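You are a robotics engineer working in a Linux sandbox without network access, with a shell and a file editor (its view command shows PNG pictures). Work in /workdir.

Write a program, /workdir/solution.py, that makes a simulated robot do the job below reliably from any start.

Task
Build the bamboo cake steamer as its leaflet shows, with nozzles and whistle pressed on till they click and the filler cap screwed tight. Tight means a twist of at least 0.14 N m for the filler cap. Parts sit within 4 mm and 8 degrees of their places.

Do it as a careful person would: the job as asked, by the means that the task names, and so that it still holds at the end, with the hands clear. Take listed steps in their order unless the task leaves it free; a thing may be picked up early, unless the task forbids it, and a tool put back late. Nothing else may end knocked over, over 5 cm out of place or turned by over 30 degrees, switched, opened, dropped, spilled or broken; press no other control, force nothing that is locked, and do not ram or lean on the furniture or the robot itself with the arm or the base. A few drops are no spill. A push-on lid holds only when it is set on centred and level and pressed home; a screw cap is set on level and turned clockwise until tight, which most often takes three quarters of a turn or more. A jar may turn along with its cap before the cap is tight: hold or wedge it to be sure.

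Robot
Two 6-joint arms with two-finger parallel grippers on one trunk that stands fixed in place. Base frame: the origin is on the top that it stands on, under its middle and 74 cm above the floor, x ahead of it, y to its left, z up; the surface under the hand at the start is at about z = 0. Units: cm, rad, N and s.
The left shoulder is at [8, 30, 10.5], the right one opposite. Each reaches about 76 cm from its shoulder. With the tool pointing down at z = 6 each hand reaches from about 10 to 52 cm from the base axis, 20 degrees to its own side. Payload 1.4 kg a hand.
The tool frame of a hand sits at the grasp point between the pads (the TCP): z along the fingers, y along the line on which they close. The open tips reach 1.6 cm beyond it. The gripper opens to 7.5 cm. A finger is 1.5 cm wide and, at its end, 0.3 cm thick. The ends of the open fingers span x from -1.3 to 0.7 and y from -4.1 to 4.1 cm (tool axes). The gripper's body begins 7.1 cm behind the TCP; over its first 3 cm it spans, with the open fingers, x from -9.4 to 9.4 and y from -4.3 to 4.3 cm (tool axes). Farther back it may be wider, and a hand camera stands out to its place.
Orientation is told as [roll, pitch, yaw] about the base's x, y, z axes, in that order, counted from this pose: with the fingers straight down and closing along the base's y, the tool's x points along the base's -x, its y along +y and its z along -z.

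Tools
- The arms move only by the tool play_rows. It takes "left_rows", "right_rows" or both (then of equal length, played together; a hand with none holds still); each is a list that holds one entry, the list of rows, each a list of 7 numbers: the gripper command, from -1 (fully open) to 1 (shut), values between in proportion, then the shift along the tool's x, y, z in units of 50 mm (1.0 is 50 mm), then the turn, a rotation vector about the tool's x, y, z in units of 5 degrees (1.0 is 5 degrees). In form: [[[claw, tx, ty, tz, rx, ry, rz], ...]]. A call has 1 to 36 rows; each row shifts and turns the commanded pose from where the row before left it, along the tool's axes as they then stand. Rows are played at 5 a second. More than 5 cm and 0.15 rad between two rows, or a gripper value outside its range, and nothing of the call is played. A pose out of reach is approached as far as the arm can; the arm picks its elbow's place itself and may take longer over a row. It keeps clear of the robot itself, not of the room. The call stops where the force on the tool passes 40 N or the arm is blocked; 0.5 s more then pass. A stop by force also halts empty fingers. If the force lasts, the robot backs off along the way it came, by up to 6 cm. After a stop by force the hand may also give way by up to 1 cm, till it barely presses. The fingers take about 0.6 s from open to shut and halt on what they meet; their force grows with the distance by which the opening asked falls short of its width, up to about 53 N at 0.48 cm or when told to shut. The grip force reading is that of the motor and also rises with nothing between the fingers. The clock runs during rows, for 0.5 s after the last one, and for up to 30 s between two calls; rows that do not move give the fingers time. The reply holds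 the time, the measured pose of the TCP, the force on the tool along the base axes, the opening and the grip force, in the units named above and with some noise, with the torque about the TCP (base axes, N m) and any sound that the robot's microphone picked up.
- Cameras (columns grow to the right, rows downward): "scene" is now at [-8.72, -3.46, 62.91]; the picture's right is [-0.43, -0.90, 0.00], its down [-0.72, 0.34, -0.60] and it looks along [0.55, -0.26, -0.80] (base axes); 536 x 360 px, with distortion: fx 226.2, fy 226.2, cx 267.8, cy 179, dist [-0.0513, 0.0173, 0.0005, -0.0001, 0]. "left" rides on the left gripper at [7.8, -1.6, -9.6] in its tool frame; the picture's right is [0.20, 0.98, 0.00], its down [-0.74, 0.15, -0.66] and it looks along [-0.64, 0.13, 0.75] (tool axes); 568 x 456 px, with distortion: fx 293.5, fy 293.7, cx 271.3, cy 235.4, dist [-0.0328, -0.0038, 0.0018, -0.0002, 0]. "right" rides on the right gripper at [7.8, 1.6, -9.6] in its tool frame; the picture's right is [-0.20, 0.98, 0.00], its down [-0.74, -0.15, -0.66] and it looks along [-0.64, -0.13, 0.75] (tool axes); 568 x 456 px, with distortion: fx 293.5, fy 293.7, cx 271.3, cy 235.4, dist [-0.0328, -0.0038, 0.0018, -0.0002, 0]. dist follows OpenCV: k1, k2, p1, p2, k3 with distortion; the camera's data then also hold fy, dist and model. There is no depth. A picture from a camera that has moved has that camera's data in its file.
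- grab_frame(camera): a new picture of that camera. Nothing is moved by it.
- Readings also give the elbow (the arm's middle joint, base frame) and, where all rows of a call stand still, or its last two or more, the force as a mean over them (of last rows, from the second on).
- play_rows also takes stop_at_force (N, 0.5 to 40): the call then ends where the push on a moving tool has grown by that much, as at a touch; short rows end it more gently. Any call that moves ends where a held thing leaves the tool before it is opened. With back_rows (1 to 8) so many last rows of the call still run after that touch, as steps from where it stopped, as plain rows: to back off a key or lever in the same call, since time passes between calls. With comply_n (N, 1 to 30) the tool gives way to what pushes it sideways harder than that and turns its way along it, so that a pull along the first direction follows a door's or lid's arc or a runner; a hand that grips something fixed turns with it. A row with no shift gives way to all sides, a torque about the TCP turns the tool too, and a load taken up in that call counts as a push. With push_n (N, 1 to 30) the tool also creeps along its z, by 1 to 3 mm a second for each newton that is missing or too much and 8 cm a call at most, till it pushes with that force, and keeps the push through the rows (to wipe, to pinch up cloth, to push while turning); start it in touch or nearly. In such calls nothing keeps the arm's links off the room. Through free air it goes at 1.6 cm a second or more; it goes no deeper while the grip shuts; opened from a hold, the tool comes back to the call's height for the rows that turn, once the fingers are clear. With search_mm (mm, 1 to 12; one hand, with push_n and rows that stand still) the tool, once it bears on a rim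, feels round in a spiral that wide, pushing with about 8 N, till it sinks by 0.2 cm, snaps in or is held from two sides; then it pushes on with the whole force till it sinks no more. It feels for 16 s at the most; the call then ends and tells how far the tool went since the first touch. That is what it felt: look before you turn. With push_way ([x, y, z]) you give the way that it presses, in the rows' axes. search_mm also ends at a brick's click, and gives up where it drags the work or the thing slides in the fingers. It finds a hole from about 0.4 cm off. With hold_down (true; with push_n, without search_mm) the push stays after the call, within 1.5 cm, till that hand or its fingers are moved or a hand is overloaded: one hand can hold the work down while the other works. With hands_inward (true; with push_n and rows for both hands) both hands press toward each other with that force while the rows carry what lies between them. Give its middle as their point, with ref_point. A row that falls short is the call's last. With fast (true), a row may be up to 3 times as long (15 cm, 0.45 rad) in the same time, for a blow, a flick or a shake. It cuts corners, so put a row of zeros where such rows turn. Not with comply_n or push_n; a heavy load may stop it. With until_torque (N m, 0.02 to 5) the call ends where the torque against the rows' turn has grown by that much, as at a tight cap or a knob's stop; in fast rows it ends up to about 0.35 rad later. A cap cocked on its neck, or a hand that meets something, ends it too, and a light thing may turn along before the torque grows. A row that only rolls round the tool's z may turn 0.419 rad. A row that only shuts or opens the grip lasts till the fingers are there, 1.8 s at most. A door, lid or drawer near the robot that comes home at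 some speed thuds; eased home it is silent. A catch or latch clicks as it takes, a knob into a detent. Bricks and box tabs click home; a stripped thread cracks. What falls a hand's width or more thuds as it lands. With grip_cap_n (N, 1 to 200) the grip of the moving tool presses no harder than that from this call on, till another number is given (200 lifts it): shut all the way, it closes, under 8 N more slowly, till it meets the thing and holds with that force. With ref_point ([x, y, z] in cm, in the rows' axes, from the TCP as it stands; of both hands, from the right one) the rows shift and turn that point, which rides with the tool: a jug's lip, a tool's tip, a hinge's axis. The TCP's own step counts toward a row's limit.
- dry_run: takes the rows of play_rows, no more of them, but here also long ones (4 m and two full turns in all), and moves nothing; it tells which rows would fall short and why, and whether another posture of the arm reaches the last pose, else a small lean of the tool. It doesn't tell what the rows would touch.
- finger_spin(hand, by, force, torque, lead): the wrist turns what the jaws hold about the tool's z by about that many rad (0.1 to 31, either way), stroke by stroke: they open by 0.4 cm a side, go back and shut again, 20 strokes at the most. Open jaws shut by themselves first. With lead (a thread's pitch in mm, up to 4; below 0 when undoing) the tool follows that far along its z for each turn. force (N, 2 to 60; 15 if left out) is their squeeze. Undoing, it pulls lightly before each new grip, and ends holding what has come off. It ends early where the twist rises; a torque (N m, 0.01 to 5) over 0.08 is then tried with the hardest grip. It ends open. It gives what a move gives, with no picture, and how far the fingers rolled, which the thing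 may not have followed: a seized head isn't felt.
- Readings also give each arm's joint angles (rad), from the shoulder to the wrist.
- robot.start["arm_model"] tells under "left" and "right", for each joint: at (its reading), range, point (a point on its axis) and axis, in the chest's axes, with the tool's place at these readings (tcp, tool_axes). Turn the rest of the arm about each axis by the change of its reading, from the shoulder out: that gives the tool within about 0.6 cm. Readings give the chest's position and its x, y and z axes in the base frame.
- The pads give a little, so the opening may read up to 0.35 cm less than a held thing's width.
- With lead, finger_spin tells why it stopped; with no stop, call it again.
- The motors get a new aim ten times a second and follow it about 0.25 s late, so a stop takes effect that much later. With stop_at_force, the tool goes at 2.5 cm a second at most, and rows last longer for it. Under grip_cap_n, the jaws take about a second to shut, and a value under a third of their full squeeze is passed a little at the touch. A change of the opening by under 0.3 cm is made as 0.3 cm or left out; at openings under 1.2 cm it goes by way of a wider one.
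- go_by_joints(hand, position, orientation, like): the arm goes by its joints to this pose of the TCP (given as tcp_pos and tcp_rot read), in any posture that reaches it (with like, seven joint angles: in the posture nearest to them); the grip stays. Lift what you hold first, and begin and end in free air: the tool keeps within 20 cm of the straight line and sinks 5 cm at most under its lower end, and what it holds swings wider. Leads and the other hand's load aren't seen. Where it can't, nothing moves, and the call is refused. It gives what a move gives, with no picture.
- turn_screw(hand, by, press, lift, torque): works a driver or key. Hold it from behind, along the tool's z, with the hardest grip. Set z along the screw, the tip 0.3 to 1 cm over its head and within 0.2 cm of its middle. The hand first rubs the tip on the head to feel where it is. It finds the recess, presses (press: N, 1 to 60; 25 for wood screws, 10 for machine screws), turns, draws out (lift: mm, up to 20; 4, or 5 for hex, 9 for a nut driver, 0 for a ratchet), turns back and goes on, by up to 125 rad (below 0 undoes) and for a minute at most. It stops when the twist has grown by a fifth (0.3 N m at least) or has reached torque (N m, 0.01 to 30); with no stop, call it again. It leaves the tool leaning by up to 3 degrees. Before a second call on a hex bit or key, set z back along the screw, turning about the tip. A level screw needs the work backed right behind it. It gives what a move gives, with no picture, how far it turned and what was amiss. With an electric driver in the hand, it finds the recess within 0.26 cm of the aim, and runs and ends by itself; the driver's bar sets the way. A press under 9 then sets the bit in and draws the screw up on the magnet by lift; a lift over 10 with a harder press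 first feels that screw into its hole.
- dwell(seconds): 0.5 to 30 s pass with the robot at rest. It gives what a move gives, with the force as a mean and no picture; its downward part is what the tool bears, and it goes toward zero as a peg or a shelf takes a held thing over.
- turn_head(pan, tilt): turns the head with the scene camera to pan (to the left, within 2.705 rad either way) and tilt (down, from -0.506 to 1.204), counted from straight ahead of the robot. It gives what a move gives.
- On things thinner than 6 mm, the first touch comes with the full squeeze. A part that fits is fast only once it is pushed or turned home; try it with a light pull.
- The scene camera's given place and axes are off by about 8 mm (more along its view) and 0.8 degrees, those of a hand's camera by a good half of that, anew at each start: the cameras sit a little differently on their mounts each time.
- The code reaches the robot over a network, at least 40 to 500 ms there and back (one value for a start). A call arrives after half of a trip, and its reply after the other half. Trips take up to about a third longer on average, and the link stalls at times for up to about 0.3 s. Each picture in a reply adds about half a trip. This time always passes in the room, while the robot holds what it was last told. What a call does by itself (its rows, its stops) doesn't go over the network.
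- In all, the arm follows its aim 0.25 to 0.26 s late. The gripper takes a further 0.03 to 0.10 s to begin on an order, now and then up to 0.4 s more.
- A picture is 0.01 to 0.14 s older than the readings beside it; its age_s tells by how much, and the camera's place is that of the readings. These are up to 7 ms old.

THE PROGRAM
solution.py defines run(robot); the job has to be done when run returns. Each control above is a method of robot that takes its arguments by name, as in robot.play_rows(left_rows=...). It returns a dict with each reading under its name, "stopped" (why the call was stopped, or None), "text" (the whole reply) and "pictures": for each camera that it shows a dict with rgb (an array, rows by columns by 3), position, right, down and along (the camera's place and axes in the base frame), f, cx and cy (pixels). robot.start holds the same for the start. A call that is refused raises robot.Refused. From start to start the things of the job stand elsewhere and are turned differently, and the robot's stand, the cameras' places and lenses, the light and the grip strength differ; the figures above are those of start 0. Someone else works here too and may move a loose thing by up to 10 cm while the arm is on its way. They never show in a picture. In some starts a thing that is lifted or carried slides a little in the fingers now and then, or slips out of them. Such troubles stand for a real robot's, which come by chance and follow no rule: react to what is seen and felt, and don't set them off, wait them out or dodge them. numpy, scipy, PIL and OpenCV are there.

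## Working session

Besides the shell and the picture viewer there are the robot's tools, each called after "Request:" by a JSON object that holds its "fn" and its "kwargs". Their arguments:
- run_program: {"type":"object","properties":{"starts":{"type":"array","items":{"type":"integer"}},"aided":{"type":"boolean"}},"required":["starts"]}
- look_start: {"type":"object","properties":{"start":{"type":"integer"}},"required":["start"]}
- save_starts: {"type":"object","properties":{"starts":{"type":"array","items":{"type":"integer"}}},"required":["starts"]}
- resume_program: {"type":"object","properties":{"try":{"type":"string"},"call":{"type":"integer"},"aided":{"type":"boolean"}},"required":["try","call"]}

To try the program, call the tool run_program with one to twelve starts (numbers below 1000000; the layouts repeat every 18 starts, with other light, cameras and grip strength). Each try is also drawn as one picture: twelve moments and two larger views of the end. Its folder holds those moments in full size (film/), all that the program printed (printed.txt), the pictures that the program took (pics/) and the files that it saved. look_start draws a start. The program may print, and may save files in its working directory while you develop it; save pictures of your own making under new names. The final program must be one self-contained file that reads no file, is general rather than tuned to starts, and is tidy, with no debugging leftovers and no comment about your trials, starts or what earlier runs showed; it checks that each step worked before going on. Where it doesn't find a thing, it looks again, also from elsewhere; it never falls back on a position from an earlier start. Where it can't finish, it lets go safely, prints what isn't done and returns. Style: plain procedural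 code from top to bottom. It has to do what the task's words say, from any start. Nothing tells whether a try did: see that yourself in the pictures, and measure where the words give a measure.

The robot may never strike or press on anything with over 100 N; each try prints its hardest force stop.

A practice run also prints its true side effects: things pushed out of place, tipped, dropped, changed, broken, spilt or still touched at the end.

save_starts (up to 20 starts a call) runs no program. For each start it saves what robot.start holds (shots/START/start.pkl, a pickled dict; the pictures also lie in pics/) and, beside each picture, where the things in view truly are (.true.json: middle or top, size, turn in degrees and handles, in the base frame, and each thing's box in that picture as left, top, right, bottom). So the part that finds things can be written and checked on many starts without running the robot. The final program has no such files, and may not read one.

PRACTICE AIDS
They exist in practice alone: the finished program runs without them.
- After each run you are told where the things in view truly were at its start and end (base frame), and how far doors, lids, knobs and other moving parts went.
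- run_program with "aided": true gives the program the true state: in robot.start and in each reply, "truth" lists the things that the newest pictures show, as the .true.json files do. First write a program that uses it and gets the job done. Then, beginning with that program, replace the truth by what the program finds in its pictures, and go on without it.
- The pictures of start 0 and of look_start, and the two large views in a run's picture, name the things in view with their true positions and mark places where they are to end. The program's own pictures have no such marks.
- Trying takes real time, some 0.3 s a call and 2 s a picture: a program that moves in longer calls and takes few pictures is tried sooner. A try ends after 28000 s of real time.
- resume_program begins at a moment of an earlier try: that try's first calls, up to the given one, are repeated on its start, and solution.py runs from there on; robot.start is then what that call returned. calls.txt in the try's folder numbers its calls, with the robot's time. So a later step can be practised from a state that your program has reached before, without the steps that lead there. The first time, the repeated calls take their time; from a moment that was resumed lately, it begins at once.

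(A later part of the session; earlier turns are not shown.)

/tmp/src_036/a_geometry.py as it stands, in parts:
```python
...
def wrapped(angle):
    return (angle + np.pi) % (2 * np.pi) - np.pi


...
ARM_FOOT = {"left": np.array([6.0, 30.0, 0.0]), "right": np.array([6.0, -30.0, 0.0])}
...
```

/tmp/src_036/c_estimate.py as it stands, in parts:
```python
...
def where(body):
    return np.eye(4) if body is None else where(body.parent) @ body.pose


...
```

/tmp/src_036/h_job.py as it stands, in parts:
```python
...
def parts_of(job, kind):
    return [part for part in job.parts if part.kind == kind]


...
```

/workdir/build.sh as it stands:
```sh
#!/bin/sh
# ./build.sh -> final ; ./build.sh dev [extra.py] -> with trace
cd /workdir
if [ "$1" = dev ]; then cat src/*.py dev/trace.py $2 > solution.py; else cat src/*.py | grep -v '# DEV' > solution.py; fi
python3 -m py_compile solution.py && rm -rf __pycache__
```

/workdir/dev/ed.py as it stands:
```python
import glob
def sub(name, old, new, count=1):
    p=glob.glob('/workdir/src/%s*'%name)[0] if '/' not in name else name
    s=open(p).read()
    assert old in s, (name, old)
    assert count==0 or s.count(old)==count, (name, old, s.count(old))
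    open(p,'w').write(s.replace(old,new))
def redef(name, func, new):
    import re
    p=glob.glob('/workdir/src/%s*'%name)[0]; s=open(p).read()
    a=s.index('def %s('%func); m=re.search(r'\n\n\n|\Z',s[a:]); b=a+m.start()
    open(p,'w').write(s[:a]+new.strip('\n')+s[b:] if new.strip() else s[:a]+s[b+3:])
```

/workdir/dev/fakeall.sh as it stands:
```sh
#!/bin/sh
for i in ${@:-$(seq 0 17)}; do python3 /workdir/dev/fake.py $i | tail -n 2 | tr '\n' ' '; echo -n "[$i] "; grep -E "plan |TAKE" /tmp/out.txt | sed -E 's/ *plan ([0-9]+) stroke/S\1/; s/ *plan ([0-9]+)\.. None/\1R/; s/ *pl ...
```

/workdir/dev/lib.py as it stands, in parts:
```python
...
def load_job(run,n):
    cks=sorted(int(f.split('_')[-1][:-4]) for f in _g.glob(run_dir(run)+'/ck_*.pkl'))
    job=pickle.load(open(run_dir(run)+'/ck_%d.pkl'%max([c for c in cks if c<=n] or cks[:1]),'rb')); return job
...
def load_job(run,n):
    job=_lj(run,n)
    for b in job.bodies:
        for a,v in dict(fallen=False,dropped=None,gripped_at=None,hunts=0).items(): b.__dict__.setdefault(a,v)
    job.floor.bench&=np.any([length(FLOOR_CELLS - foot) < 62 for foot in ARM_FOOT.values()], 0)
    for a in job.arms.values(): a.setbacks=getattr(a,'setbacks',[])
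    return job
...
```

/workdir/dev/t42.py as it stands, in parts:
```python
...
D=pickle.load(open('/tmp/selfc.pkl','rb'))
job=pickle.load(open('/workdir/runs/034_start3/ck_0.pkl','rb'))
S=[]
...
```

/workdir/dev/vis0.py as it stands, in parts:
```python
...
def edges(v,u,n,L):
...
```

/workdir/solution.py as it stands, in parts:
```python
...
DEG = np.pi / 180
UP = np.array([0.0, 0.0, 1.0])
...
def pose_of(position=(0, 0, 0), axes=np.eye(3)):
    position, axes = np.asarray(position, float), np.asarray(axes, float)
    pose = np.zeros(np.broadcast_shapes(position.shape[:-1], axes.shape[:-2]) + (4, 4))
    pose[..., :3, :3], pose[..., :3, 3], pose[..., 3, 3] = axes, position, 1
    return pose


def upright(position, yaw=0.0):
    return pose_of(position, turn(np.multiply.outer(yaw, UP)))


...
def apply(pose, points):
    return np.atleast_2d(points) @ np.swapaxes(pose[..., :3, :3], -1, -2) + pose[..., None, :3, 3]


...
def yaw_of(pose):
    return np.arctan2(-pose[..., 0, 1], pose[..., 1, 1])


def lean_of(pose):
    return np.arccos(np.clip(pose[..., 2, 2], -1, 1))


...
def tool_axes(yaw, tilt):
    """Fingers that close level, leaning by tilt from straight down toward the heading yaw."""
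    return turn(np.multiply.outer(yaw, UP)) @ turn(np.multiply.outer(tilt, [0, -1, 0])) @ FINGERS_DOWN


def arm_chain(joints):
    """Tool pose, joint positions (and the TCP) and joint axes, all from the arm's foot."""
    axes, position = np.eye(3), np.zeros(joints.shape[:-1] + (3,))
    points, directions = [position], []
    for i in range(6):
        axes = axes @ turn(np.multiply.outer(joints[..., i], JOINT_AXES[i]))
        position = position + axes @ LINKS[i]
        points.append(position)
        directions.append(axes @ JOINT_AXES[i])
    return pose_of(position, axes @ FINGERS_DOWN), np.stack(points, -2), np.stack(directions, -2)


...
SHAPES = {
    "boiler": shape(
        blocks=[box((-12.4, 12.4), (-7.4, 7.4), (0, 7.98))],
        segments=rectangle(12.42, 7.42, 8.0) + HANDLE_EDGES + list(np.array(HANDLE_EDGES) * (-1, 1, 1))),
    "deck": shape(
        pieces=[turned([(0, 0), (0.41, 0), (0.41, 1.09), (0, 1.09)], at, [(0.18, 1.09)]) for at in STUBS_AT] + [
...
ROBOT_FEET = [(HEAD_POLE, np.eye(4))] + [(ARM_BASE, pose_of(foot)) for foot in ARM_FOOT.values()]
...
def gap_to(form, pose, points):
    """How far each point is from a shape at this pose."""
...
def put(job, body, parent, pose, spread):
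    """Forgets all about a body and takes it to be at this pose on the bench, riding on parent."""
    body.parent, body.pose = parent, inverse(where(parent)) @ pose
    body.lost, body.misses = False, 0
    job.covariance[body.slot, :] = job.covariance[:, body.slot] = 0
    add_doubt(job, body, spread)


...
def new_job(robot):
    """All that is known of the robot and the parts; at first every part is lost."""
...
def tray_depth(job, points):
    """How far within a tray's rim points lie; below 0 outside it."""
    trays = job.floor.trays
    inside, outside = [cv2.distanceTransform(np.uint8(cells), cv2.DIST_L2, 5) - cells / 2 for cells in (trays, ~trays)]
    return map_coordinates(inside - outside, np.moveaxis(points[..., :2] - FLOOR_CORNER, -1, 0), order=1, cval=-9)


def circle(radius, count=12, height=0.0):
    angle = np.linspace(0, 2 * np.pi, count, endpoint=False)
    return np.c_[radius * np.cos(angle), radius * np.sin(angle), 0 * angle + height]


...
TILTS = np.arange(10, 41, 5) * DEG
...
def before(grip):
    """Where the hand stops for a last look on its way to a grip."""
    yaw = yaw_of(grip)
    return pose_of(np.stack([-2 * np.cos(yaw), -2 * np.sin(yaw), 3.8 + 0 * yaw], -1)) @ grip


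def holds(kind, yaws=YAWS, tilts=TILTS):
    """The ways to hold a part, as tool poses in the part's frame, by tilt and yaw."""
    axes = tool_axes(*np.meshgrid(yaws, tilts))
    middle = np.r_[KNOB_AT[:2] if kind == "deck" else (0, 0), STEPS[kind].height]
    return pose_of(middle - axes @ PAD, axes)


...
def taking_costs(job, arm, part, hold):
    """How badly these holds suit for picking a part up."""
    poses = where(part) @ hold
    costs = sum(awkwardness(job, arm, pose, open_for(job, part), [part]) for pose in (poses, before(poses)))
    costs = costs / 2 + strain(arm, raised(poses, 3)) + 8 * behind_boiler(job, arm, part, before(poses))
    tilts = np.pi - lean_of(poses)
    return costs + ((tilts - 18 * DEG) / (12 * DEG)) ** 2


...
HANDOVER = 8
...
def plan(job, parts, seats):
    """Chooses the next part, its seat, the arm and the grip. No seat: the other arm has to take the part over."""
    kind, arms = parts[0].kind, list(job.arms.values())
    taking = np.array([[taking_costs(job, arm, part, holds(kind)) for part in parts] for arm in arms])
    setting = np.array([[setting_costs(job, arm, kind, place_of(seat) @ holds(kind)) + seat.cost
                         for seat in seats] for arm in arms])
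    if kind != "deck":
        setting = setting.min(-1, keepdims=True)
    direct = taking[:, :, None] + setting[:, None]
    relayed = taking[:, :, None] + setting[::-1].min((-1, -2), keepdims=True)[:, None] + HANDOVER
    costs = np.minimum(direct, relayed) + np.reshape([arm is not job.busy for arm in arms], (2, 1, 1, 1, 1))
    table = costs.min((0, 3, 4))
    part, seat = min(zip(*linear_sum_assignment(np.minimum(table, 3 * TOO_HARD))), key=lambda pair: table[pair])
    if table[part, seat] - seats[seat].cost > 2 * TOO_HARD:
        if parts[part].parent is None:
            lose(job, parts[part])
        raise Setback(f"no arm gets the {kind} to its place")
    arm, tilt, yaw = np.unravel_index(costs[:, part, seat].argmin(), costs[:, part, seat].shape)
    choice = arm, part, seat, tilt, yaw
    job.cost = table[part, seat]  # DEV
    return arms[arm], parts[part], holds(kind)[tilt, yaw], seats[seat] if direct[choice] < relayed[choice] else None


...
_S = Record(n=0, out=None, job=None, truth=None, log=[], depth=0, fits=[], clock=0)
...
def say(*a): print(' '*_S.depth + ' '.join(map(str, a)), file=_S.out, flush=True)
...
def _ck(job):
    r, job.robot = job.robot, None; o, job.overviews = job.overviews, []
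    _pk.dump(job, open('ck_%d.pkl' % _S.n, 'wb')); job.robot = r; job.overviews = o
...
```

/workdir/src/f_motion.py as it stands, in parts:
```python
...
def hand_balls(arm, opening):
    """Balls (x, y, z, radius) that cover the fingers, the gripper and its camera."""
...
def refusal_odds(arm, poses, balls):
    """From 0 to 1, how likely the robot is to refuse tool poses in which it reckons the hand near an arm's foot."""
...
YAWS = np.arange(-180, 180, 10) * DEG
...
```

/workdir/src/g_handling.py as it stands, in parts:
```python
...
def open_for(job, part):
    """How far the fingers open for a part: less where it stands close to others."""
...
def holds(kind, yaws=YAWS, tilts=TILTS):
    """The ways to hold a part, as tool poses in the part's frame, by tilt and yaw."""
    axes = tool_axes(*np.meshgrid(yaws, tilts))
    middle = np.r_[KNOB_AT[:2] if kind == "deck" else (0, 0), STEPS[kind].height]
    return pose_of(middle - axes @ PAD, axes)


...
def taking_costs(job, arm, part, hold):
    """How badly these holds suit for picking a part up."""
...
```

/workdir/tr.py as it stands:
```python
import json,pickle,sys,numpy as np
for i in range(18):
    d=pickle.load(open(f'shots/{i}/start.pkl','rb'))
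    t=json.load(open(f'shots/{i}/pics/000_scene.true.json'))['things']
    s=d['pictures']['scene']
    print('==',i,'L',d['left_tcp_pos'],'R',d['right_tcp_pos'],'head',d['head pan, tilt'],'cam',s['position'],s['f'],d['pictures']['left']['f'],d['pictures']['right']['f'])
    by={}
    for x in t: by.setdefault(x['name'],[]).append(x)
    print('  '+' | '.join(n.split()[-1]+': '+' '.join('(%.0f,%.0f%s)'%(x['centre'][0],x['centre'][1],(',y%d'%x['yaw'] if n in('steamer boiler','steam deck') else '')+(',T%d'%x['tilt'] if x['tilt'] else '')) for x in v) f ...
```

```bash
cd /workdir && ./build.sh && cat dev/fake.py && python3 tr.py | cut -c1-260
```

```text
# kinematic stand-in to shake out coding errors: no pictures, truth-initialised
import sys,pickle,json,os,time
os.chdir('/tmp'); exec(compile(open('/workdir/solution.py').read(),'/workdir/solution.py','exec'))
i=int(sys.argv[1]); st=pickle.load(open(f'/workdir/shots/{i}/start.pkl','rb'))
class Fake:
    start=st
    class Refused(Exception): pass
    P={h:tool_reading(st,h) for h in HANDS}; O={h:7.5 for h in HANDS}
    def dry_run(s,**k): assert len(list(k.values())[0][0])<=36; return dict(text='every row is in reach',stopped=None)
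    def play_rows(s,**k):
        for h in HANDS:
            for r in k.get(h+'_rows',[[]])[0]:
                r=np.array(r); assert length(r[1:4])<=1 and length(r[4:])*5*DEG<=.15,r
                s.P[h]=s.P[h]@pose_of(r[1:4]*5,turn(r[4:]*5*DEG)); s.O[h]=3.75*(1-r[0]) or s.w
        d=dict(stopped=None,text='',clock=0)
        for h in HANDS: d.update({h+'_tcp_pos':s.P[h][:3,3].round(2).tolist(),h+'_tcp_rot':Rotation.from_matrix(s.P[h][:3,:3]@FINGERS_DOWN).as_euler('xyz'),h+'_opening':s.O[h],h+'_force':[0,0,0],h+'_moment':[0,0,0]})
        return d
rb=Fake()
def look(job,name,*a,**k):
    if job.boiler.lost:
        T=json.load(open(f'/workdir/shots/{i}/pics/000_scene.true.json'))['things']
        L=[(_KIND[t['name']],upright([*t['centre'][:2],t['foot_top_z'][0]],t['yaw']*DEG)) for t in T if t['name'] in _KIND]
        r=[p for k,p in L if k=='rod'][0]; L+=[('cap',pose_of((0,18,0))@r),('whistle',pose_of((0,10,0))@r)]
        j=new_job(Record(start=st)); _S.job=job; v=make_view(j,'scene',st['pictures']['scene']); j.overviews.append(v); map_floor(j)
        N=[where(p) for p in parts_of(j,'nozzle') if search(j,v,p)]
        t=[p for k,p in L if k=='nozzle'][0]; N=[p for p in N if length((p-t)[:3,3])>3]
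        for x,y in itertools.product((-42,-33,-26),(20,14,8,2,-4)):
            q=pose_of((x,y,0))@r
            if len(N)<3 and min(length((q-p)[:2,3]) for p in N+[p for k,p in L])>5.5 and gap_to(*ROBOT_FEET[2],q[:3,3])>6: N.append(q)
        L+=[('nozzle',p) for p in N]
        for k,p in L: put(job,[q for q in job.parts if q.kind==k and q.lost][0],None,p,doubt(.1,.1,1,1))
    for p in job.parts: p.seen=True
    return True
def seat_part(job,arm,seat):
    place=line_up(job,arm,seat,STEPS[arm.held.kind].depth); shift(job,arm,carrying(arm.held,place)); return True
_g=glide
def glide(job,arm,poses,**k):
    r=_g(job,arm,poses,**k)
    if 'push_n' in k: r['stopped']='x'; r[arm.hand+'_moment']=[0,0,1]; k.get('until_torque') and say('plan %d stroke'%len(poses))
    return r
def measure_fingers(*a): pass
_t=take
def take(job,arm,part,*a): rb.w=STEPS[part.kind].width; return _t(job,arm,part,*a)
run(rb)
== 0 L [39.84, 29.8, 13.36] R [8.6, -64.23, 13.13] head [-0.443, 0.922] cam [-8.72 -3.46 62.91] 226.2 293.5 293.5
  boiler: (36,-34,y176) | deck: (21,2,y-83) | cup: (12,-49) (32,-56) (14,-62) (32,-71) | tube: (34,14) (35,7) (36,-0) (51,-15) | stopper: (40,-49) (40,-56) (40,-64) (40,-71) | rod: (48,-68) | nozzle: (26,-47)
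== 1 L [39.94, 29.77, 11.67] R [39.95, -29.75, 13.02] head [0.346, 1.016] cam [-9.02  2.51 62.18] 260.6 293.5 293.5
  boiler: (36,18,y-89) | deck: (26,49,y-88) | cup: (32,-4) (16,-0) (25,-14) (32,-26) | tube: (41,60) (41,53) (41,46) (48,18) | stopper: (40,-4) (40,-11) (40,-19) (40,-26) | rod: (48,-23) | nozzle: (32,-14)
== 2 L [39.79, 29.76, 13.26] R [39.84, -29.83, 13.09] head [0.356, 1.108] cam [-9.7   2.34 61.51] 249.6 293.5 293.5
  boiler: (31,12,y80) | deck: (27,45,y-84) | cup: (30,-8) (32,-16) (23,-15) (32,-31) | tube: (41,57) (42,50) (43,43) (46,11) | stopper: (40,-9) (40,-16) (40,-24) (40,-31) | rod: (48,-28) | nozzle: (14,-14)
== 3 L [39.89, 29.78, 12.18] R [39.68, -29.82, 13.13] head [0.284, 1.004] cam [-8.79  2.11 62.28] 294.9 293.5 293.5
  boiler: (32,12,y92) | deck: (24,44,y-94) | cup: (32,-9) (32,-16) (32,-24) (32,-31) | tube: (40,54) (40,47) (39,40) (45,10) | stopper: (40,-9) (40,-16) (40,-24) (40,-31) | rod: (48,-28) | nozzle: (19,-6)
== 4 L [40.0, 29.76, 11.66] R [39.76, -29.84, 13.08] head [0.209, 0.939] cam [-8.23  1.65 62.76] 244.1 293.5 293.5
  boiler: (32,6,y149) | deck: (22,43,y-92) | cup: (27,-14) (10,-15) (28,-27) (27,-36) | tube: (37,53) (37,46) (37,39) (41,33) | stopper: (35,-14) (35,-21) (35,-29) (35,-36) | rod: (43,-33) | nozzle: (24,-21)
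== 5 L [39.9, 29.78, 12.88] R [40.01, -29.81, 13.05] head [0.333, 1.061] cam [-9.28  2.32 61.81] 222.9 293.5 293.5
  boiler: (34,16,y-92) | deck: (27,49,y-83) | cup: (12,-7) (31,-16) (18,-18) (32,-26) | tube: (40,62) (41,54) (42,47) (51,16) | stopper: (40,-4) (40,-11) (40,-19) (40,-26) | rod: (48,-23) | nozzle: (32,-8)
== 6 L [39.85, 29.81, 12.54] R [39.85, -29.76, 13.08] head [0.272, 1.047] cam [-9.08  1.93 61.94] 263.4 293.5 293.5
  boiler: (27,11,y152) | deck: (24,47,y-92) | cup: (32,-13) (10,-14) (17,-13) (32,-31) | tube: (40,57) (40,50) (39,43) (48,24) | stopper: (40,-9) (40,-16) (40,-24) (40,-31) | rod: (48,-28) | nozzle: (31,-22)
== 7 L [39.86, 29.76, 13.18] R [8.65, -64.23, 13.13] head [-0.419, 1.044] cam [-9.41 -2.94 61.97] 280.2 293.5 293.5
  boiler: (30,-24,y-9) | deck: (27,5,y-83) | cup: (28,-47) (9,-48) (17,-69) (32,-71) | tube: (40,18) (41,11) (42,4) (40,-4) | stopper: (40,-49) (40,-56) (40,-64) (40,-71) | rod: (48,-68) | nozzle: (22,-50)
== 8 L [39.96, 29.77, 11.03] R [15.8, -53.9, 13.16] head [-0.36, 1.016] cam [-9.06 -2.61 62.17] 279.5 293.5 293.5
  boiler: (32,-20,y-173) | deck: (29,14,y-84) | cup: (28,-39) (32,-46) (26,-55) (32,-61) | tube: (43,27) (44,20) (44,12) (45,5) | stopper: (40,-39) (40,-46) (40,-54) (40,-61) | rod: (48,-58) | nozzle: (31,-52)
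== 9 L [40.01, 29.79, 11.52] R [39.9, -29.8, 13.08] head [0.138, 1.155] cam [-9.71  0.88 61.22] 235.4 293.5 293.5
  boiler: (22,2,y31) | deck: (25,36,y-94) | cup: (12,-17) (27,-26) (27,-34) (27,-41) | tube: (41,46) (40,38) (40,31) (44,13) | stopper: (35,-19) (35,-26) (35,-34) (35,-41) | rod: (43,-38) | nozzle: (25,-20)
== 10 L [39.87, 29.79, 13.05] R [39.95, -29.76, 13.04] head [0.229, 0.995] cam [-8.63  1.72 62.34] 293.1 293.5 293.5
  boiler: (35,11,y162) | deck: (28,46,y-96) | cup: (31,-8) (32,-22) (10,-8) (32,-31) | tube: (44,55) (43,48) (42,41) (38,27) | stopper: (40,-9) (40,-16) (40,-24) (40,-31) | rod: (48,-28) | nozzle: (23,-12)
== 11 L [39.86, 29.77, 12.9] R [39.83, -29.79, 13.08] head [0.201, 1.093] cam [-9.29  1.37 61.63] 228.8 293.5 293.5
  boiler: (36,12,y169) | deck: (28,47,y-89) | cup: (32,-9) (32,-16) (10,-9) (32,-31) | tube: (43,58) (43,51) (43,44) (56,37) | stopper: (40,-9) (40,-16) (40,-24) (40,-31) | rod: (48,-28) | nozzle: (24,-7)
== 12 L [39.9, 29.78, 12.34] R [39.86, -29.78, 13.09] head [0.209, 1.014] cam [-8.72  1.55 62.19] 264.7 293.5 293.5
  boiler: (28,12,y24) | deck: (29,46,y-93) | cup: (23,-26) (32,-16) (30,-24) (32,-31) | tube: (44,56) (44,49) (44,42) (48,5) | stopper: (40,-9) (40,-16) (40,-24) (40,-31) | rod: (48,-28) | nozzle: (22,-16)
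== 13 L [39.81, 29.8, 13.13] R [39.75, -29.79, 12.95] head [0.25, 1.121] cam [-9.58  1.63 61.43] 256.9 293.5 293.5
  boiler: (29,12,y4) | deck: (28,45,y-98) | cup: (32,-9) (26,-9) (18,-20) (32,-31) | tube: (44,53) (43,46) (42,39) (48,23) | stopper: (40,-9) (40,-16) (40,-24) (40,-31) | rod: (48,-28) | nozzle: (5,-12)
== 14 L [39.7, 29.75, 13.22] R [39.73, -29.81, 13.1] head [0.288, 1.147] cam [-9.85  1.82 61.27] 245.2 293.5 293.5
  boiler: (23,17,y84) | deck: (21,51,y-84) | cup: (19,-18) (27,-11) (27,-18) (27,-26) | tube: (35,63) (36,56) (37,49) (42,20) | stopper: (35,-4) (35,-11) (35,-19) (35,-26) | rod: (43,-23) | nozzle: (26,-5)
== 15 L [39.9, 29.79, 12.39] R [39.73, -29.79, 13.13] head [0.337, 1.005] cam [-8.93  2.48 62.26] 257.2 293.5 293.5
  boiler: (28,10,y21) | deck: (24,42,y-85) | cup: (32,-14) (14,-7) (26,-24) (32,-31) | tube: (38,54) (39,47) (40,40) (51,8) | stopper: (40,-9) (40,-16) (40,-24) (40,-31) | rod: (48,-28) | nozzle: (14,-20)
== 16 L [39.91, 29.77, 11.65] R [39.86, -29.86, 13.08] head [0.414, 1.171] cam [-10.31   2.49  61.12] 284.1 293.5 293.5
  boiler: (30,17,y-91) | deck: (16,52,y-90) | cup: (10,-1) (20,-11) (24,-18) (27,-26) | tube: (31,63) (31,56) (31,48) (45,21) | stopper: (35,-4) (35,-11) (35,-19) (35,-26) | rod: (43,-23) | nozzle: (8,-8)
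== 17 L [39.76, 29.81, 13.18] R [39.93, -29.82, 13.08] head [0.171, 1.114] cam [-9.42  1.14 61.49] 247.0 293.5 293.5
  boiler: (37,18,y172) | deck: (28,46,y-94) | cup: (10,-6) (32,-16) (17,-14) (32,-31) | tube: (44,55) (43,48) (43,41) (51,-1) | stopper: (40,-9) (40,-16) (40,-24) (40,-31) | rod: (48,-28) | nozzle: (27,-11)
```

```bash
cd /workdir && ./build.sh dev && cp solution.py /tmp/devbuild.py && ./build.sh && python3 - <<'E'
s=open('/workdir/dev/fake.py').read()
s=s.replace("os.chdir('/tmp'); exec(compile(open('/workdir/solution.py').read(),'/workdir/solution.py','exec'))","os.makedirs('/tmp/fk'+sys.argv[1],exist_ok=True); os.chdir('/tmp/fk'+sys.argv[1]); exec(compile(open('/tmp/devbuild.py').read(),'/tmp/devbuild.py','exec'))\ndef _ck(job): pass")
s=s.replace("i=int(sys.argv[1]);","seed=int(sys.argv[1]); i=seed%18;")
a=s.index("        j=new_job(Record(start=st))"); b=s.index("        for k,p in L: put(")
s=s[:a]+'''        _S.job=job; R=np.random.default_rng(seed); o=r[:3,3]*(1,1,0)-(48,-28,0)
        deck=[p for k,p in L if k=='deck'][0]
        tubes=sorted([p for k,p in L if k=='tube'],key=lambda p:-p[1,3])[:3]
        L=[(k,p) for k,p in L if k in('deck','stopper','rod','cap','whistle')]+[('tube',p) for p in tubes]+[('cup',pose_of(o+(32.3,-30.8,.4)))]
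        def free(k,p,gap):
            pts=apply(p,SHAPES[k].edges[::3,:3]*(1,1,0)+UP*.7) if k=='boiler' else apply(p,circle(SHAPES[k].radius,12,.7))
            return min(gap_to(f,q,pts).min() for f,q in ROBOT_FEET+[(SHAPES[a],q) for a,q in L])>gap
        for k,xs,ys in [('boiler',(27,37),(6,18)),('tube',(38,52),(-1,38))]+[(k,(5,33),(-31,-4)) for k in ['cup']*3+['nozzle']*4]:
            while True:
                p=upright(o+(R.uniform(*xs),R.uniform(*ys),0),R.uniform(-3.14,3.14)); d=tray_depth(job,p[None,:3,3])[0]
                if d>0: p[2,3]=.4
                if k=='boiler' and tray_depth(job,apply(p,SHAPES[k].edges[:,:3])).max()>0: continue
                if free(k,p,2) and abs(d)>min(SHAPES[k].radius,3)+.5: break
            L.append((k,p))
        say('LAYOUT',' '.join('%s(%.0f,%.0f,%.0f)'%(k[:3],*p[:2,3],yaw_of(p)/DEG) for k,p in L[-9:]))
'''+s[b:]
open('/workdir/dev/fake2.py','w').write(s)
E
cat > dev/fake2.sh <<'E'
#!/bin/sh
for i in $@; do (python3 /workdir/dev/fake2.py $i | sort | uniq -c | sed 's/Setback: //; s/ \+/ /g' | tr '\n' ' '; echo -n "[$i] "; grep -E "plan |TAKE" /tmp/fk$i/out.txt | sed -E 's/ *plan ([0-9]+) stroke/S\1 /; s/ *plan ([0-9]+)\.. None/\1R/; s/ *plan ([0-9]+)\..*/\1/; s/ *TAKE (.)[a-z]+ ([a-z]{2}).*/:\1\2 /' | tr -d '\n'; echo); done
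E
chmod +x dev/fake2.sh; (dev/fake2.sh $(seq 0 2 70) > /tmp/f1.txt 2>&1 &) ; (dev/fake2.sh $(seq 1 2 71) > /tmp/f2.txt 2>&1 &); sleep 560; cat /tmp/f1.txt /tmp/f2.txt | cut -c1-260
```

```text
 1 The steamer is built. [0] 9:rde 0:rwh 3:rca S20 4:rno 4:rno 4:rno 4:rno 3:rro 0:rcu 0:rcu 0:rcu 0:rcu 0:rtu 0:rtu 0:rtu 0:rtu 0:rst 0:rst 0:rst 0:rst 
 1 The steamer is built. [2] 6:lde 1:rwh 5:rca S26 4:lno 5:lno 5:rno 4:rno 2:rro 0:rcu 0:rcu 0:rcu 29:lcu 0:ltu 0:ltu 0:ltu 0:ltu 1:rst 0:rst 2:rst 2:lst 
 1   1 AttributeError: 'bool' object has no attribute 'camera'  1 CRASH ^^^^^^^^^^^  1 no arm gets the nozzle to its place [4] 8:lde 1:rwh 3:rca S16 5:rno 5:lno 5:lno 
 1 The steamer is built. [6] 9:lde 2:rwh 5:rca S26 4:lno 4:lno 4:lno 4:lno 4:rro 0:rcu 0:rcu 0:rcu 5:lcu 0:ltu 0:ltu 0:ltu 0:ltu 1:lst 2:rst 1:rst 2:rst 
 1 The steamer is built. [8] 4:rde 0:rwh 3:rca S22 4:rno 4:rno 4:rno 5:rno 0:rro 0:rcu 0:rcu 0:rcu 1:rcu 1:ltu 3:rtu 3:rtu 4:ltu 1:rst 0:rst 0:rst 0:rst 
 1   1 AttributeError: 'bool' object has no attribute 'camera'  1 CRASH ^^^^^^^^^^^  1 no arm gets the nozzle to its place [10] 10:lde 1:rwh 6:lca S22 4:lno 4:lno 5:rno 
 1 The steamer is built. [12] 9:lde 1:rwh 6:rca S26 4:lno 4:lno 5:rno 43:rno 0:rro 0:rcu 0:rcu 1:lcu 1:lcu 0:ltu 0:ltu 0:ltu 0:ltu 1:lst 1:rst 1:rst 3:lst 
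 1 The steamer is built. [14] 6:lde 1:rwh 4:lca S24 4:lno 4:lno 4:lno 22:lno 3:rro 0:rcu 0:rcu 1:lcu 0:lcu 0:ltu 0:ltu 0:ltu 1:ltu 0:lst 1:rst 2:lst 2:lst 
 1 The steamer is built. [16] 7:lde 1:rwh 4:lca S24 4:lno 4:lno 4:lno 6:lno 2:rro 0:rcu 1:lcu 0:lcu 1:lcu 0:ltu 0:ltu 0:ltu 0:ltu 0:lst 0:lst 2:lst 3:rst 
 1 The steamer is built. [18] 6:rde 0:rwh 3:rca S22 4:rno 4:rno 4:rno 4:rno 3:rro 0:rcu 0:rcu 0:rcu 0:rcu 0:rtu 0:rtu 0:rtu 0:rtu 0:rst 0:rst 0:rst 0:rst 
 1 The steamer is built. [1] 13:lde 2:rwh 4:rca S18 4:lno 4:lno 4:lno 4:lno 3:rro 1:lcu 1:lcu 3:lcu 9R:rcu 1:lcu 0:ltu 0:ltu 0:ltu 0:ltu 0:lst 1:lst 3:lst 9R:rst 2:lst 
 1 The steamer is built. [3] 6:lde 1:rwh 5:rca S26 4:lno 5:rno 4:rno 97:rno 1:rro 0:rcu 0:rcu 0:rcu 1:rcu 0:rtu 1:ltu 0:ltu 0:ltu 1:rst 0:rst 1:rst 2:lst 
 1 The steamer is built. [5] 15:lde 2:rwh 5:lca S18 4:lno 4:lno 4:lno 6:lno 4:rro 1:lcu 0:lcu 9R:rcu 1:lcu 9:lcu 0:ltu 0:ltu 0:ltu 0:ltu 0:lst 1:lst 4:lst 9R:rst 1:lst 
 1 The steamer is built. [7] 12:rde 0:rwh 3:rca S26 4:rno 4:rno 4:rno 4:rno 3:rro 0:rcu 0:rcu 0:rcu 0:rcu 0:rtu 1:rtu 3:rtu 9:rtu 0:rst 0:rst 0:rst 0:rst 
 1 The steamer is built. [9] 4:lde 1:rwh 3:rca S16 4:rno 4:rno 4:rno 6:rno 0:rro 0:rcu 0:rcu 1:rcu 19:rcu 1:ltu 0:ltu 0:ltu 0:ltu 1:rst 0:rst 1:rst 4:rst 
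 1 The steamer is built. [11] 10:lde 1:rwh 5:rca S22 4:lno 5:lno 5:rno 4:rno 0:rro 0:rcu 0:rcu 1:lcu 0:lcu 0:ltu 0:ltu 0:ltu 2:rtu 0:rst 1:lst 2:lst 3:rst 
 1 The steamer is built. [13] 6:lde 1:rwh 3:rca S18 4:rno 4:rno 6:rno 29:rno 0:rro 0:rcu 0:rcu 1:lcu 0:lcu 0:ltu 0:ltu 0:ltu 3:rtu 2:rst 2:rst 3:lst 3:lst 
 1   1 AttributeError: 'bool' object has no attribute 'camera'  1 CRASH ^^^^^^^^^^^  1 no arm gets the nozzle to its place [15] 8:lde 1:rwh 6:lca S24 4:lno 4:lno 5:lno 
 1 The steamer is built. [17] 9:lde 1:rwh 5:rca S16 4:lno 4:lno 4:lno 6:rno 0:rro 0:rcu 0:rcu 1:lcu 3:rcu 1:ltu 0:ltu 0:ltu 0:ltu 1:lst 2:rst 2:rst 3:lst 
```

```bash
for i in 4 10 15 3 12 2 13 14; do echo $i $(grep LAYOUT /tmp/fk$i/out.txt); done; cd /workdir/dev; cat > t47.py <<'E'
# how near the loose parts of the real layouts stand to the right foot
exec(open('lib.py').read())
rows=[]
for d in sorted(glob.glob('/workdir/runs/02[359]_start*')):
    run=d.split('/')[-1]; cks=sorted(int(f.split('_')[-1][:-4]) for f in glob.glob(d+'/ck_*.pkl'))
    if not cks: continue
    job=load_job(run,cks[0]); lay=int(run.split('start')[1])%18
    for p in job.parts:
        if p.kind in('cup','nozzle') and not p.lost:
            x=where(p)[:3,3]; g=min(gap_to(*f,x*(1,1,0)+.5*UP)[0] for f in ROBOT_FEET)-SHAPES[p.kind].radius
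            if g<5: rows.append((lay,p.kind,int(round(x[0])),int(round(x[1])),round(g,1)))
seen=set()
for r in sorted(rows,key=lambda r:r[-1]):
    k=(r[0],r[1],r[2]//3,r[3]//3)
    if k not in seen: print(r,end=' '); seen.add(k)
E
python3 t47.py | sed 's/np.float64//g'
```

```text
4 LAYOUT boi(32,7,171) tub(39,25,174) cup(10,-10,154) cup(26,-18,-132) cup(27,-27,-99) noz(15,-19,158) noz(1,-11,13) noz(14,-34,72) noz(20,-27,92)
10 LAYOUT boi(29,12,-131) tub(46,28,118) cup(9,-7,-99) cup(29,-23,169) cup(23,-8,99) noz(15,-27,-15) noz(17,-15,-46) noz(23,-28,-96) noz(29,-10,-16)
15 LAYOUT boi(28,13,-127) tub(48,12,-15) cup(32,-10,124) cup(30,-20,-97) cup(22,-24,108) noz(12,-13,-153) noz(15,-18,-30) noz(15,-30,98) noz(7,-12,-159)
3 LAYOUT boi(28,9,108) tub(46,3,-24) cup(32,-23,53) cup(25,-23,-179) cup(30,-15,-10) noz(27,-30,74) noz(16,-29,58) noz(13,-11,80) noz(24,-9,-26)
12 LAYOUT boi(29,10,-97) tub(47,3,143) cup(30,-20,-101) cup(27,-13,100) cup(10,-10,149) noz(24,-23,69) noz(25,-7,-14) noz(16,-31,118) noz(19,-8,2)
2 LAYOUT boi(30,10,113) tub(39,22,82) cup(24,-16,-126) cup(17,-13,-28) cup(16,-26,-55) noz(14,-6,-10) noz(25,-28,-142) noz(29,-14,-34) noz(33,-19,-65)
13 LAYOUT boi(30,7,161) tub(47,-1,148) cup(33,-23,113) cup(17,-17,-138) cup(28,-18,-91) noz(32,-13,-16) noz(7,-6,147) noz(26,-11,-16) noz(16,-26,104)
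14 LAYOUT boi(30,15,73) tub(45,29,17) cup(21,-7,-12) cup(27,-18,-13) cup(21,-22,117) noz(8,-8,67) noz(13,-10,179) noz(22,-14,-39) noz(14,-24,67)
(9, 'cup', 12, -18, (-0.7)) (4, 'cup', 9, -16, (0.9)) (4, 'cup', 10, -15, (1.2)) (16, 'cup', 9, -2, (1.4)) (15, 'nozzle', 13, -20, (1.8)) (4, 'nozzle', 14, -22, (1.9)) (11, 'nozzle', 14, -17, (2.2)) (4, 'nozzle', 14, -21, (2.2)) (6, 'cup', 10, -14, (2.4)) (16, 'nozzle', 0, -15, (2.5)) (16, 'nozzle', -1, -15, (2.5)) (8, 'nozzle', 10, -46, (3.4)) (3, 'nozzle', 8, -7, (3.5)) (2, 'nozzle', 15, -14, (3.6)) (17, 'cup', 10, -6, (3.6)) (12, 'nozzle', 15, -15, (3.8)) (1, 'nozzle', 15, -17, (3.8)) (10, 'cup', 10, -7, (4.1)) (7, 'cup', 9, -48, (4.3)) (5, 'cup', 17, -19, (4.3)) (6, 'cup', 17, -13, (4.4)) (16, 'nozzle', 7, -8, (4.4)) (6, 'cup', 17, -12, (4.6)) (6, 'cup', 18, -13, (4.6)) (10, 'nozzle', 16, -21, (4.6)) (17, 'cup', 18, -14, (4.9)) 
```

```bash
cd /workdir/dev; cat > t48.py <<'E'
exec(open('lib.py').read())
job=pickle.load(open('/workdir/runs/034_start3/ck_0.pkl','rb')); arm=job.arms['right']
put(job,job.boiler,None,upright((32,12,0),1.5),np.zeros(6))
T=np.arange(-40,41,5)*DEG
for kind in('nozzle','cup'):
  part=parts_of(job,kind)[0]
  for r in (8.5,9,9.5,10,11) if kind=='nozzle' else (9.5,10,11,12):
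    row=[]
    for a in(-40,-20,0,20,40):
        put(job,part,None,pose_of(ARM_FOOT['right']+(r*np.cos(a*DEG),r*np.sin(a*DEG),0)),np.zeros(6))
        c=taking_costs(job,arm,part,holds(kind,YAWS,T)); c-=((T[:,None]-18*DEG)/(12*DEG))**2*0
        i=np.unravel_index(c.argmin(),c.shape); P=where(part)@holds(kind,YAWS,T)[i]
        row.append('%4.0f>%3.0f t%3.0f y%4.0f p%.1f'%(min(c[10:].min(),999),c.min(),T[i[0]]/DEG,wrapped(YAWS[i[1]]-a*DEG)/DEG,refusal_odds(arm,P,hand_balls(arm,open_for(job,part)))))
    print(kind[:3],r,'o%.1f'%open_for(job,part),' | '.join(row))
  put(job,part,None,pose_of((30,-20,0)),np.zeros(6))
E
python3 t48.py
```

```text
noz 8.5 o2.9  197>106 t-40 y  80 p0.5 |  215> 94 t-10 y -40 p0.5 |  215> 45 t-40 y -40 p0.5 |  215> 45 t-40 y -40 p0.5 |  197> 28 t-40 y -60 p0.5
noz 9 o2.9  148> 67 t-40 y  80 p0.4 |  164> 62 t-10 y -40 p0.4 |  164> 25 t-40 y -40 p0.3 |  164> 25 t-40 y -40 p0.3 |  148> 15 t-40 y -50 p0.3
noz 9.5 o3.6  106> 45 t-35 y  70 p0.3 |  113> 38 t-10 y -40 p0.3 |  113> 12 t-35 y -40 p0.1 |  113> 12 t-35 y -40 p0.1 |  106>  9 t-35 y -40 p0.1
noz 10 o4.2   68> 28 t-35 y  70 p0.2 |   68> 24 t-10 y -40 p0.2 |   68>  6 t-30 y -40 p0.0 |   68>  6 t-30 y -40 p0.0 |   68>  6 t-30 y -40 p0.0
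noz 11 o4.2   17>  5 t-25 y  70 p0.0 |   17>  5 t-25 y  70 p0.0 |   17>  1 t-20 y -40 p0.0 |   17>  1 t-20 y -40 p0.0 |   17>  1 t-20 y -40 p0.0
cup 9.5 o6.0  150> 76 t-40 y  70 p0.6 |  182> 56 t-15 y -30 p0.4 |  181> 25 t-40 y -30 p0.1 |  182> 25 t-40 y -30 p0.1 |  150> 23 t-40 y -30 p0.1
cup 10 o6.0  100> 47 t-40 y  70 p0.5 |  134> 35 t-15 y -30 p0.3 |  134> 13 t-35 y -30 p0.0 |  134> 13 t-35 y -30 p0.0 |  100> 12 t-30 y -40 p0.1
cup 11 o6.0   32> 13 t-35 y  70 p0.1 |   61> 10 t-10 y -30 p0.3 |   61>  3 t-25 y -30 p0.0 |   61>  3 t-25 y -30 p0.0 |   32>  2 t-25 y -30 p0.0
cup 12 o7.3   17>  4 t-25 y  60 p0.0 |   17>  3 t-10 y -30 p0.1 |   17>  0 t-20 y -30 p0.0 |   17>  0 t-20 y -30 p0.0 |   17>  0 t-20 y -30 p0.0
```

```bash
cd /workdir; pkill -f fake2.sh; pkill -f fake2.py; cat /tmp/f1.txt /tmp/f2.txt | grep -E "no arm|way|cut| [0-9]{2,}R?:[lr][^d]" | sed 's/.*CRASH//' | cut -c1-220 | tail -12; rm -rf /tmp/src_037; cp -r src /tmp/src_037; grep -n "TILTS\|before(" src/*.py
```

```text
 1 The steamer is built. [2] 6:lde 1:rwh 5:rca S26 4:lno 5:lno 5:rno 4:rno 2:rro 0:rcu 0:rcu 0:rcu 29:lcu 0:ltu 0:ltu 0:ltu 0:ltu 1:rst 0:rst 2:rst 2:lst 
 ^^^^^^^^^^^  1 no arm gets the nozzle to its place [4] 8:lde 1:rwh 3:rca S16 5:rno 5:lno 5:lno 
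 ^^^^^^^^^^^  1 no arm gets the nozzle to its place [10] 10:lde 1:rwh 6:lca S22 4:lno 4:lno 5:rno 
 1 The steamer is built. [12] 9:lde 1:rwh 6:rca S26 4:lno 4:lno 5:rno 43:rno 0:rro 0:rcu 0:rcu 1:lcu 1:lcu 0:ltu 0:ltu 0:ltu 0:ltu 1:lst 1:rst 1:rst 3:lst 
 1 The steamer is built. [14] 6:lde 1:rwh 4:lca S24 4:lno 4:lno 4:lno 22:lno 3:rro 0:rcu 0:rcu 1:lcu 0:lcu 0:ltu 0:ltu 0:ltu 1:ltu 0:lst 1:rst 2:lst 2:lst 
 1 The steamer is built. [3] 6:lde 1:rwh 5:rca S26 4:lno 5:rno 4:rno 97:rno 1:rro 0:rcu 0:rcu 0:rcu 1:rcu 0:rtu 1:ltu 0:ltu 0:ltu 1:rst 0:rst 1:rst 2:lst 
 1 The steamer is built. [9] 4:lde 1:rwh 3:rca S16 4:rno 4:rno 4:rno 6:rno 0:rro 0:rcu 0:rcu 1:rcu 19:rcu 1:ltu 0:ltu 0:ltu 0:ltu 1:rst 0:rst 1:rst 4:rst 
 1 The steamer is built. [13] 6:lde 1:rwh 3:rca S18 4:rno 4:rno 6:rno 29:rno 0:rro 0:rcu 0:rcu 1:lcu 0:lcu 0:ltu 0:ltu 0:ltu 3:rtu 2:rst 2:rst 3:lst 3:lst 
 ^^^^^^^^^^^  1 no arm gets the nozzle to its place [15] 8:lde 1:rwh 6:lca S24 4:lno 4:lno 5:lno 
src/g_handling.py:4:TILTS = np.arange(10, 41, 5) * DEG
src/g_handling.py:5:STEEP_TILTS = np.arange(-60, 61, 4) * DEG
src/g_handling.py:39:def before(grip):
src/g_handling.py:45:def holds(kind, yaws=YAWS, tilts=TILTS):
src/g_handling.py:61:    costs = sum(awkwardness(job, arm, pose, open_for(job, part), [part]) for pose in (poses, before(poses)))
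src/g_handling.py:62:    costs = costs / 2 + strain(arm, raised(poses, 3)) + 8 * behind_boiler(job, arm, part, before(poses))
src/g_handling.py:94:        shift(job, arm, before(grip))
src/g_handling.py:104:    travel(job, arm, before(planned), open_for(job, part), onward=[planned, raised(planned, 3.4)])
src/g_handling.py:113:        shift(job, arm, before(where(part) @ hold))
src/g_handling.py:292:    axes = tool_axes(*np.meshgrid(yaws, STEEP_TILTS)).reshape(-1, 3, 3)
src/g_handling.py:300:    costs = np.maximum(steep_costs(job, arm, part, poses), steep_costs(job, arm, part, before(poses)))
src/g_handling.py:303:    costs += 8 * behind_boiler(job, arm, part, before(poses))
src/g_handling.py:311:    tilts = STEEP_TILTS + np.arctan2(-part.pose[0, 2], -part.pose[2, 2]) % (4 * DEG)
src/g_handling.py:355:    costs += strain(arm, before(poses)) / 3 + strain(arm, raised(poses, 3)) / 3
src/g_handling.py:356:    rows = [poses[tilt, list(run)] for tilt in range(len(TILTS))
src/g_handling.py:370:    travel(job, arm, before(where(job.deck) @ stroke[0]), STEPS["cap"].width + 1.4)
```

```bash
cd /workdir; ./build.sh dev; (cd dev; ./fakeall.sh 0 1 4 9 14 15 > /tmp/before.txt 2>&1); python3 - <<'E'
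exec(open('/workdir/dev/ed.py').read())
sub('g_','''TILTS = np.arange(10, 41, 5) * DEG
''','''TILTS = np.array([-35, -25, -15, -5, 10, 15, 20, 25, 30, 35, 40]) * DEG
''')
sub('a_','''def arm_chain(joints):''','''def tilt_of(pose):
    return np.arctan2(-pose[..., 2, 0], -pose[..., 2, 2])


def arm_chain(joints):''')
redef('g_','before','''def before(grip):
    """Where the hand stops for a last look on its way to a grip."""
    yaw, back = yaw_of(grip), np.interp(tilt_of(grip), [-25 * DEG, 0], [-2, 2])
    return pose_of(np.stack([-back * np.cos(yaw), -back * np.sin(yaw), 3.8 + 0 * yaw], -1)) @ grip
''')
sub('g_','''    tilts = np.pi - lean_of(poses)
    return costs + ((tilts - 18 * DEG) / (12 * DEG)) ** 2
''','''    return costs + ((tilt_of(poses) - 18 * DEG) / (12 * DEG)) ** 2
''')
sub('g_','''for tilt in range(len(TILTS))''','''for tilt in np.flatnonzero(TILTS > 0)''')
sub('g_','''def holds(kind, yaws=YAWS, tilts=TILTS):''','''def holds(kind, yaws=YAWS):''')
sub('g_','''    axes = tool_axes(*np.meshgrid(yaws, tilts))
    middle''','''    axes = tool_axes(*np.meshgrid(yaws, TILTS))
    middle''')
sub('h_','''setting[::-1].min((-1, -2), keepdims=True)[:, None] + HANDOVER''','''setting.min((0, -1, -2), keepdims=True)[:, None] + HANDOVER''')
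sub('h_','''No seat: the other arm has to take the part over."""''','''No seat: the part is to be set down and taken anew."""''')
E
./build.sh dev; cp solution.py /tmp/devbuild.py; (dev/fake2.sh 4 10 15 3 12 2 > /tmp/f1.txt 2>&1 &); cd dev; ./fakeall.sh 0 1 4 9 14 15 > /tmp/after.txt 2>&1;  paste -d'\n' /tmp/before.txt /tmp/after.txt; cd ..; ./build.sh
```

```text
Still running in the background as job /tmp/bash_jobs.1000/b04844439335 (pid 15040).
```

```bash
sleep 45; cat /tmp/f1.txt
```

```text
 1 The steamer is built. [4] 8:lde 1:rwh 3:rca S16 5:rno 5:lno 5:lno 22:rno 0:rro 0:rcu 1:lcu 0:lcu 2:rcu 1:ltu 0:ltu 0:ltu 0:ltu 0:lst 3:rst 2:rst 4:lst 
 1 The steamer is built. [10] 10:lde 1:rwh 6:lca S22 4:lno 4:lno 5:rno 16:rno 0:rro 0:rcu 0:rcu 1:lcu 3:rcu 1:ltu 0:ltu 0:ltu 0:ltu 0:lst 1:rst 2:rst 3:lst 
 1 The steamer is built. [15] 8:lde 1:rwh 6:lca S24 4:lno 4:lno 5:lno 43:rno 0:rro 0:rcu 0:rcu 1:lcu 3:rcu 1:ltu 0:ltu 0:ltu 0:ltu 0:lst 1:rst 2:rst 3:lst 
 1 The steamer is built. [3] 6:lde 1:rwh 5:rca S26 4:lno 5:rno 4:rno 14:rno 1:rro 0:rcu 0:rcu 0:rcu 1:rcu 0:rtu 1:ltu 0:ltu 0:ltu 1:rst 0:rst 1:rst 2:lst 
 1 The steamer is built. [12] 9:lde 1:rwh 6:rca S26 4:lno 4:lno 5:rno 14:rno 0:rro 0:rcu 0:rcu 1:lcu 1:lcu 0:ltu 0:ltu 0:ltu 0:ltu 1:lst 1:rst 1:rst 3:lst 
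```

```bash
cat /tmp/bash_jobs.1000/b04844439335/stdout /tmp/bash_jobs.1000/b04844439335/stderr; cd /workdir; grep -B3 -A22 "TAKE right noz" /tmp/fk10/out.txt | grep -E "TAKE|LINE|tool" | tail -12 | cut -c1-200
```

```text
The steamer is built. [0] 4:rde 0:rwh 3:rca S184:rno 4:rno 4:rno 4:rno 3:rro 0:rcu 0:rcu 0:rcu 0:rcu 0:rtu 0:rtu 0:rtu 0:rtu 0:rst 0:rst 0:rst 0:rst 
The steamer is built. [0] 4:rde 0:rwh 3:rca S184:rno 4:rno 4:rno 4:rno 3:rro 0:rcu 0:rcu 0:rcu 0:rcu 0:rtu 0:rtu 0:rtu 0:rtu 0:rst 0:rst 0:rst 0:rst 
The steamer is built. [1] :ltu 10:lde 2:rwh 5:lca S244:lno 4:lno 4:lno 5:rno 8R:rro 1:lro 0:lcu 0:lcu 0:lcu 1:rcu 1:rtu 1:ltu 0:ltu 0:ltu 0:lst 1:lst 3:rst 4:lst 
The steamer is built. [1] :ltu 10:lde 2:rwh 5:lca S244:lno 4:lno 4:lno 5:rno 8R:rro 1:lro 0:lcu 0:lcu 0:lcu 1:rcu 1:rtu 1:ltu 0:ltu 0:ltu 0:lst 1:lst 3:rst 4:lst 
The steamer is built. [4] 8:lde 2:rwh 3:rca S264:lno 5:rno 6:rno 17:rno 3:rro 0:rcu 0:rcu 0:rcu 1:lcu 0:ltu 0:ltu 0:ltu 1:ltu 0:lst 1:rst 0:rst 1:rst 
The steamer is built. [4] 8:lde 2:rwh 3:rca S264:lno 5:rno 6:rno 14:rno 3:rro 0:rcu 0:rcu 0:rcu 1:lcu 0:ltu 0:ltu 0:ltu 1:ltu 0:lst 1:rst 0:rst 1:rst 
The steamer is built. [9] 2:lde 1:rwh 3:rca S184:rno 4:rno 5:rno 7:rno 0:rro 0:rcu 0:rcu 0:rcu 1:rcu 1:ltu 0:ltu 0:ltu 0:ltu 1:rst 0:rst 0:rst 2:rst 
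The steamer is built. [9] 2:lde 1:rwh 3:rca S184:rno 4:rno 5:rno 7:rno 0:rro 0:rcu 0:rcu 0:rcu 1:rcu 1:ltu 0:ltu 0:ltu 0:ltu 1:rst 0:rst 0:rst 2:rst 
The steamer is built. [14] 21:lde 2:lwh 3:lca S264:lno 4:lno 4:lno 5:rno 8R:rro 1:lro 0:lcu 0:lcu 0:lcu 1:rcu 1:ltu 0:ltu 0:ltu 0:ltu 0:lst 0:lst 2:rst 3:lst 
The steamer is built. [14] 21:lde 2:lwh 3:lca S264:lno 4:lno 4:lno 5:rno 8R:rro 1:lro 0:lcu 0:lcu 0:lcu 1:rcu 1:ltu 0:ltu 0:ltu 0:ltu 0:lst 0:lst 2:rst 3:lst 
The steamer is built. [15] 6:lde 1:rwh 4:rca S204:lno 4:lno 6:rno 8:lno 1:rro 0:rcu 0:rcu 1:lcu 2:rcu 1:ltu 0:ltu 0:ltu 0:ltu 0:lst 1:rst 2:rst 3:lst 
The steamer is built. [15] 6:lde 1:rwh 4:rca S204:lno 4:lno 6:rno 8:lno 1:rro 0:rcu 0:rcu 1:lcu 2:rcu 1:ltu 0:ltu 0:ltu 0:ltu 0:lst 1:rst 2:rst 3:lst 
      trail [ 0. -0. -0.] [-0. -0.  0.] tool (23.59 11.73 11.56 y69 l160.0) held (23.70 12.02 8.22 y-1 l0.0)
 TAKE right noz7 (14.61 -26.99 0.00 y-15 l0.0) grip (14.82 -27.09 3.37 y-25 l165.0)
       trail [0. 0. 0.] [-0.  0.  0.] tool (15.18 -27.26 7.17 y-25 l165.0) 
       trail [-0. -0.  0.] [-0.  0.  0.] tool (14.81 -27.09 3.37 y-25 l165.0) 
       trail [-0. -0.  0.] [-0.  0.  0.] tool (14.81 -27.09 3.37 y-25 l165.0) 
       trail [-0. -0.  0.] [-0.  0.  0.] tool (14.81 -27.09 6.77 y-25 l165.0) held (14.60 -26.99 3.40 y-15 l0.0)
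 LINE UP
       trail [-0.  0.  0.] [-0. -0.  0.] tool (19.13 7.04 14.49 y179 l165.0) held (19.36 7.04 11.12 y-171 l0.0)
       trail [ 0. -0.  0.] [-0. -0.  0.] tool (19.14 7.03 13.39 y179 l165.0) held (19.37 7.03 10.02 y-171 l0.0)
      trail [-0. -0.  0.] [-0. -0.  0.] tool (19.13 7.04 11.59 y179 l165.0) held (19.36 7.04 8.22 y-171 l0.0)
       trail [-0. -0.  0.] [-0. -0.  0.] tool (19.13 7.04 11.59 y179 l165.0) 
       trail [-0. -0.  0.] [-0. -0.  0.] tool (19.13 7.04 14.59 y179 l165.0) 
```

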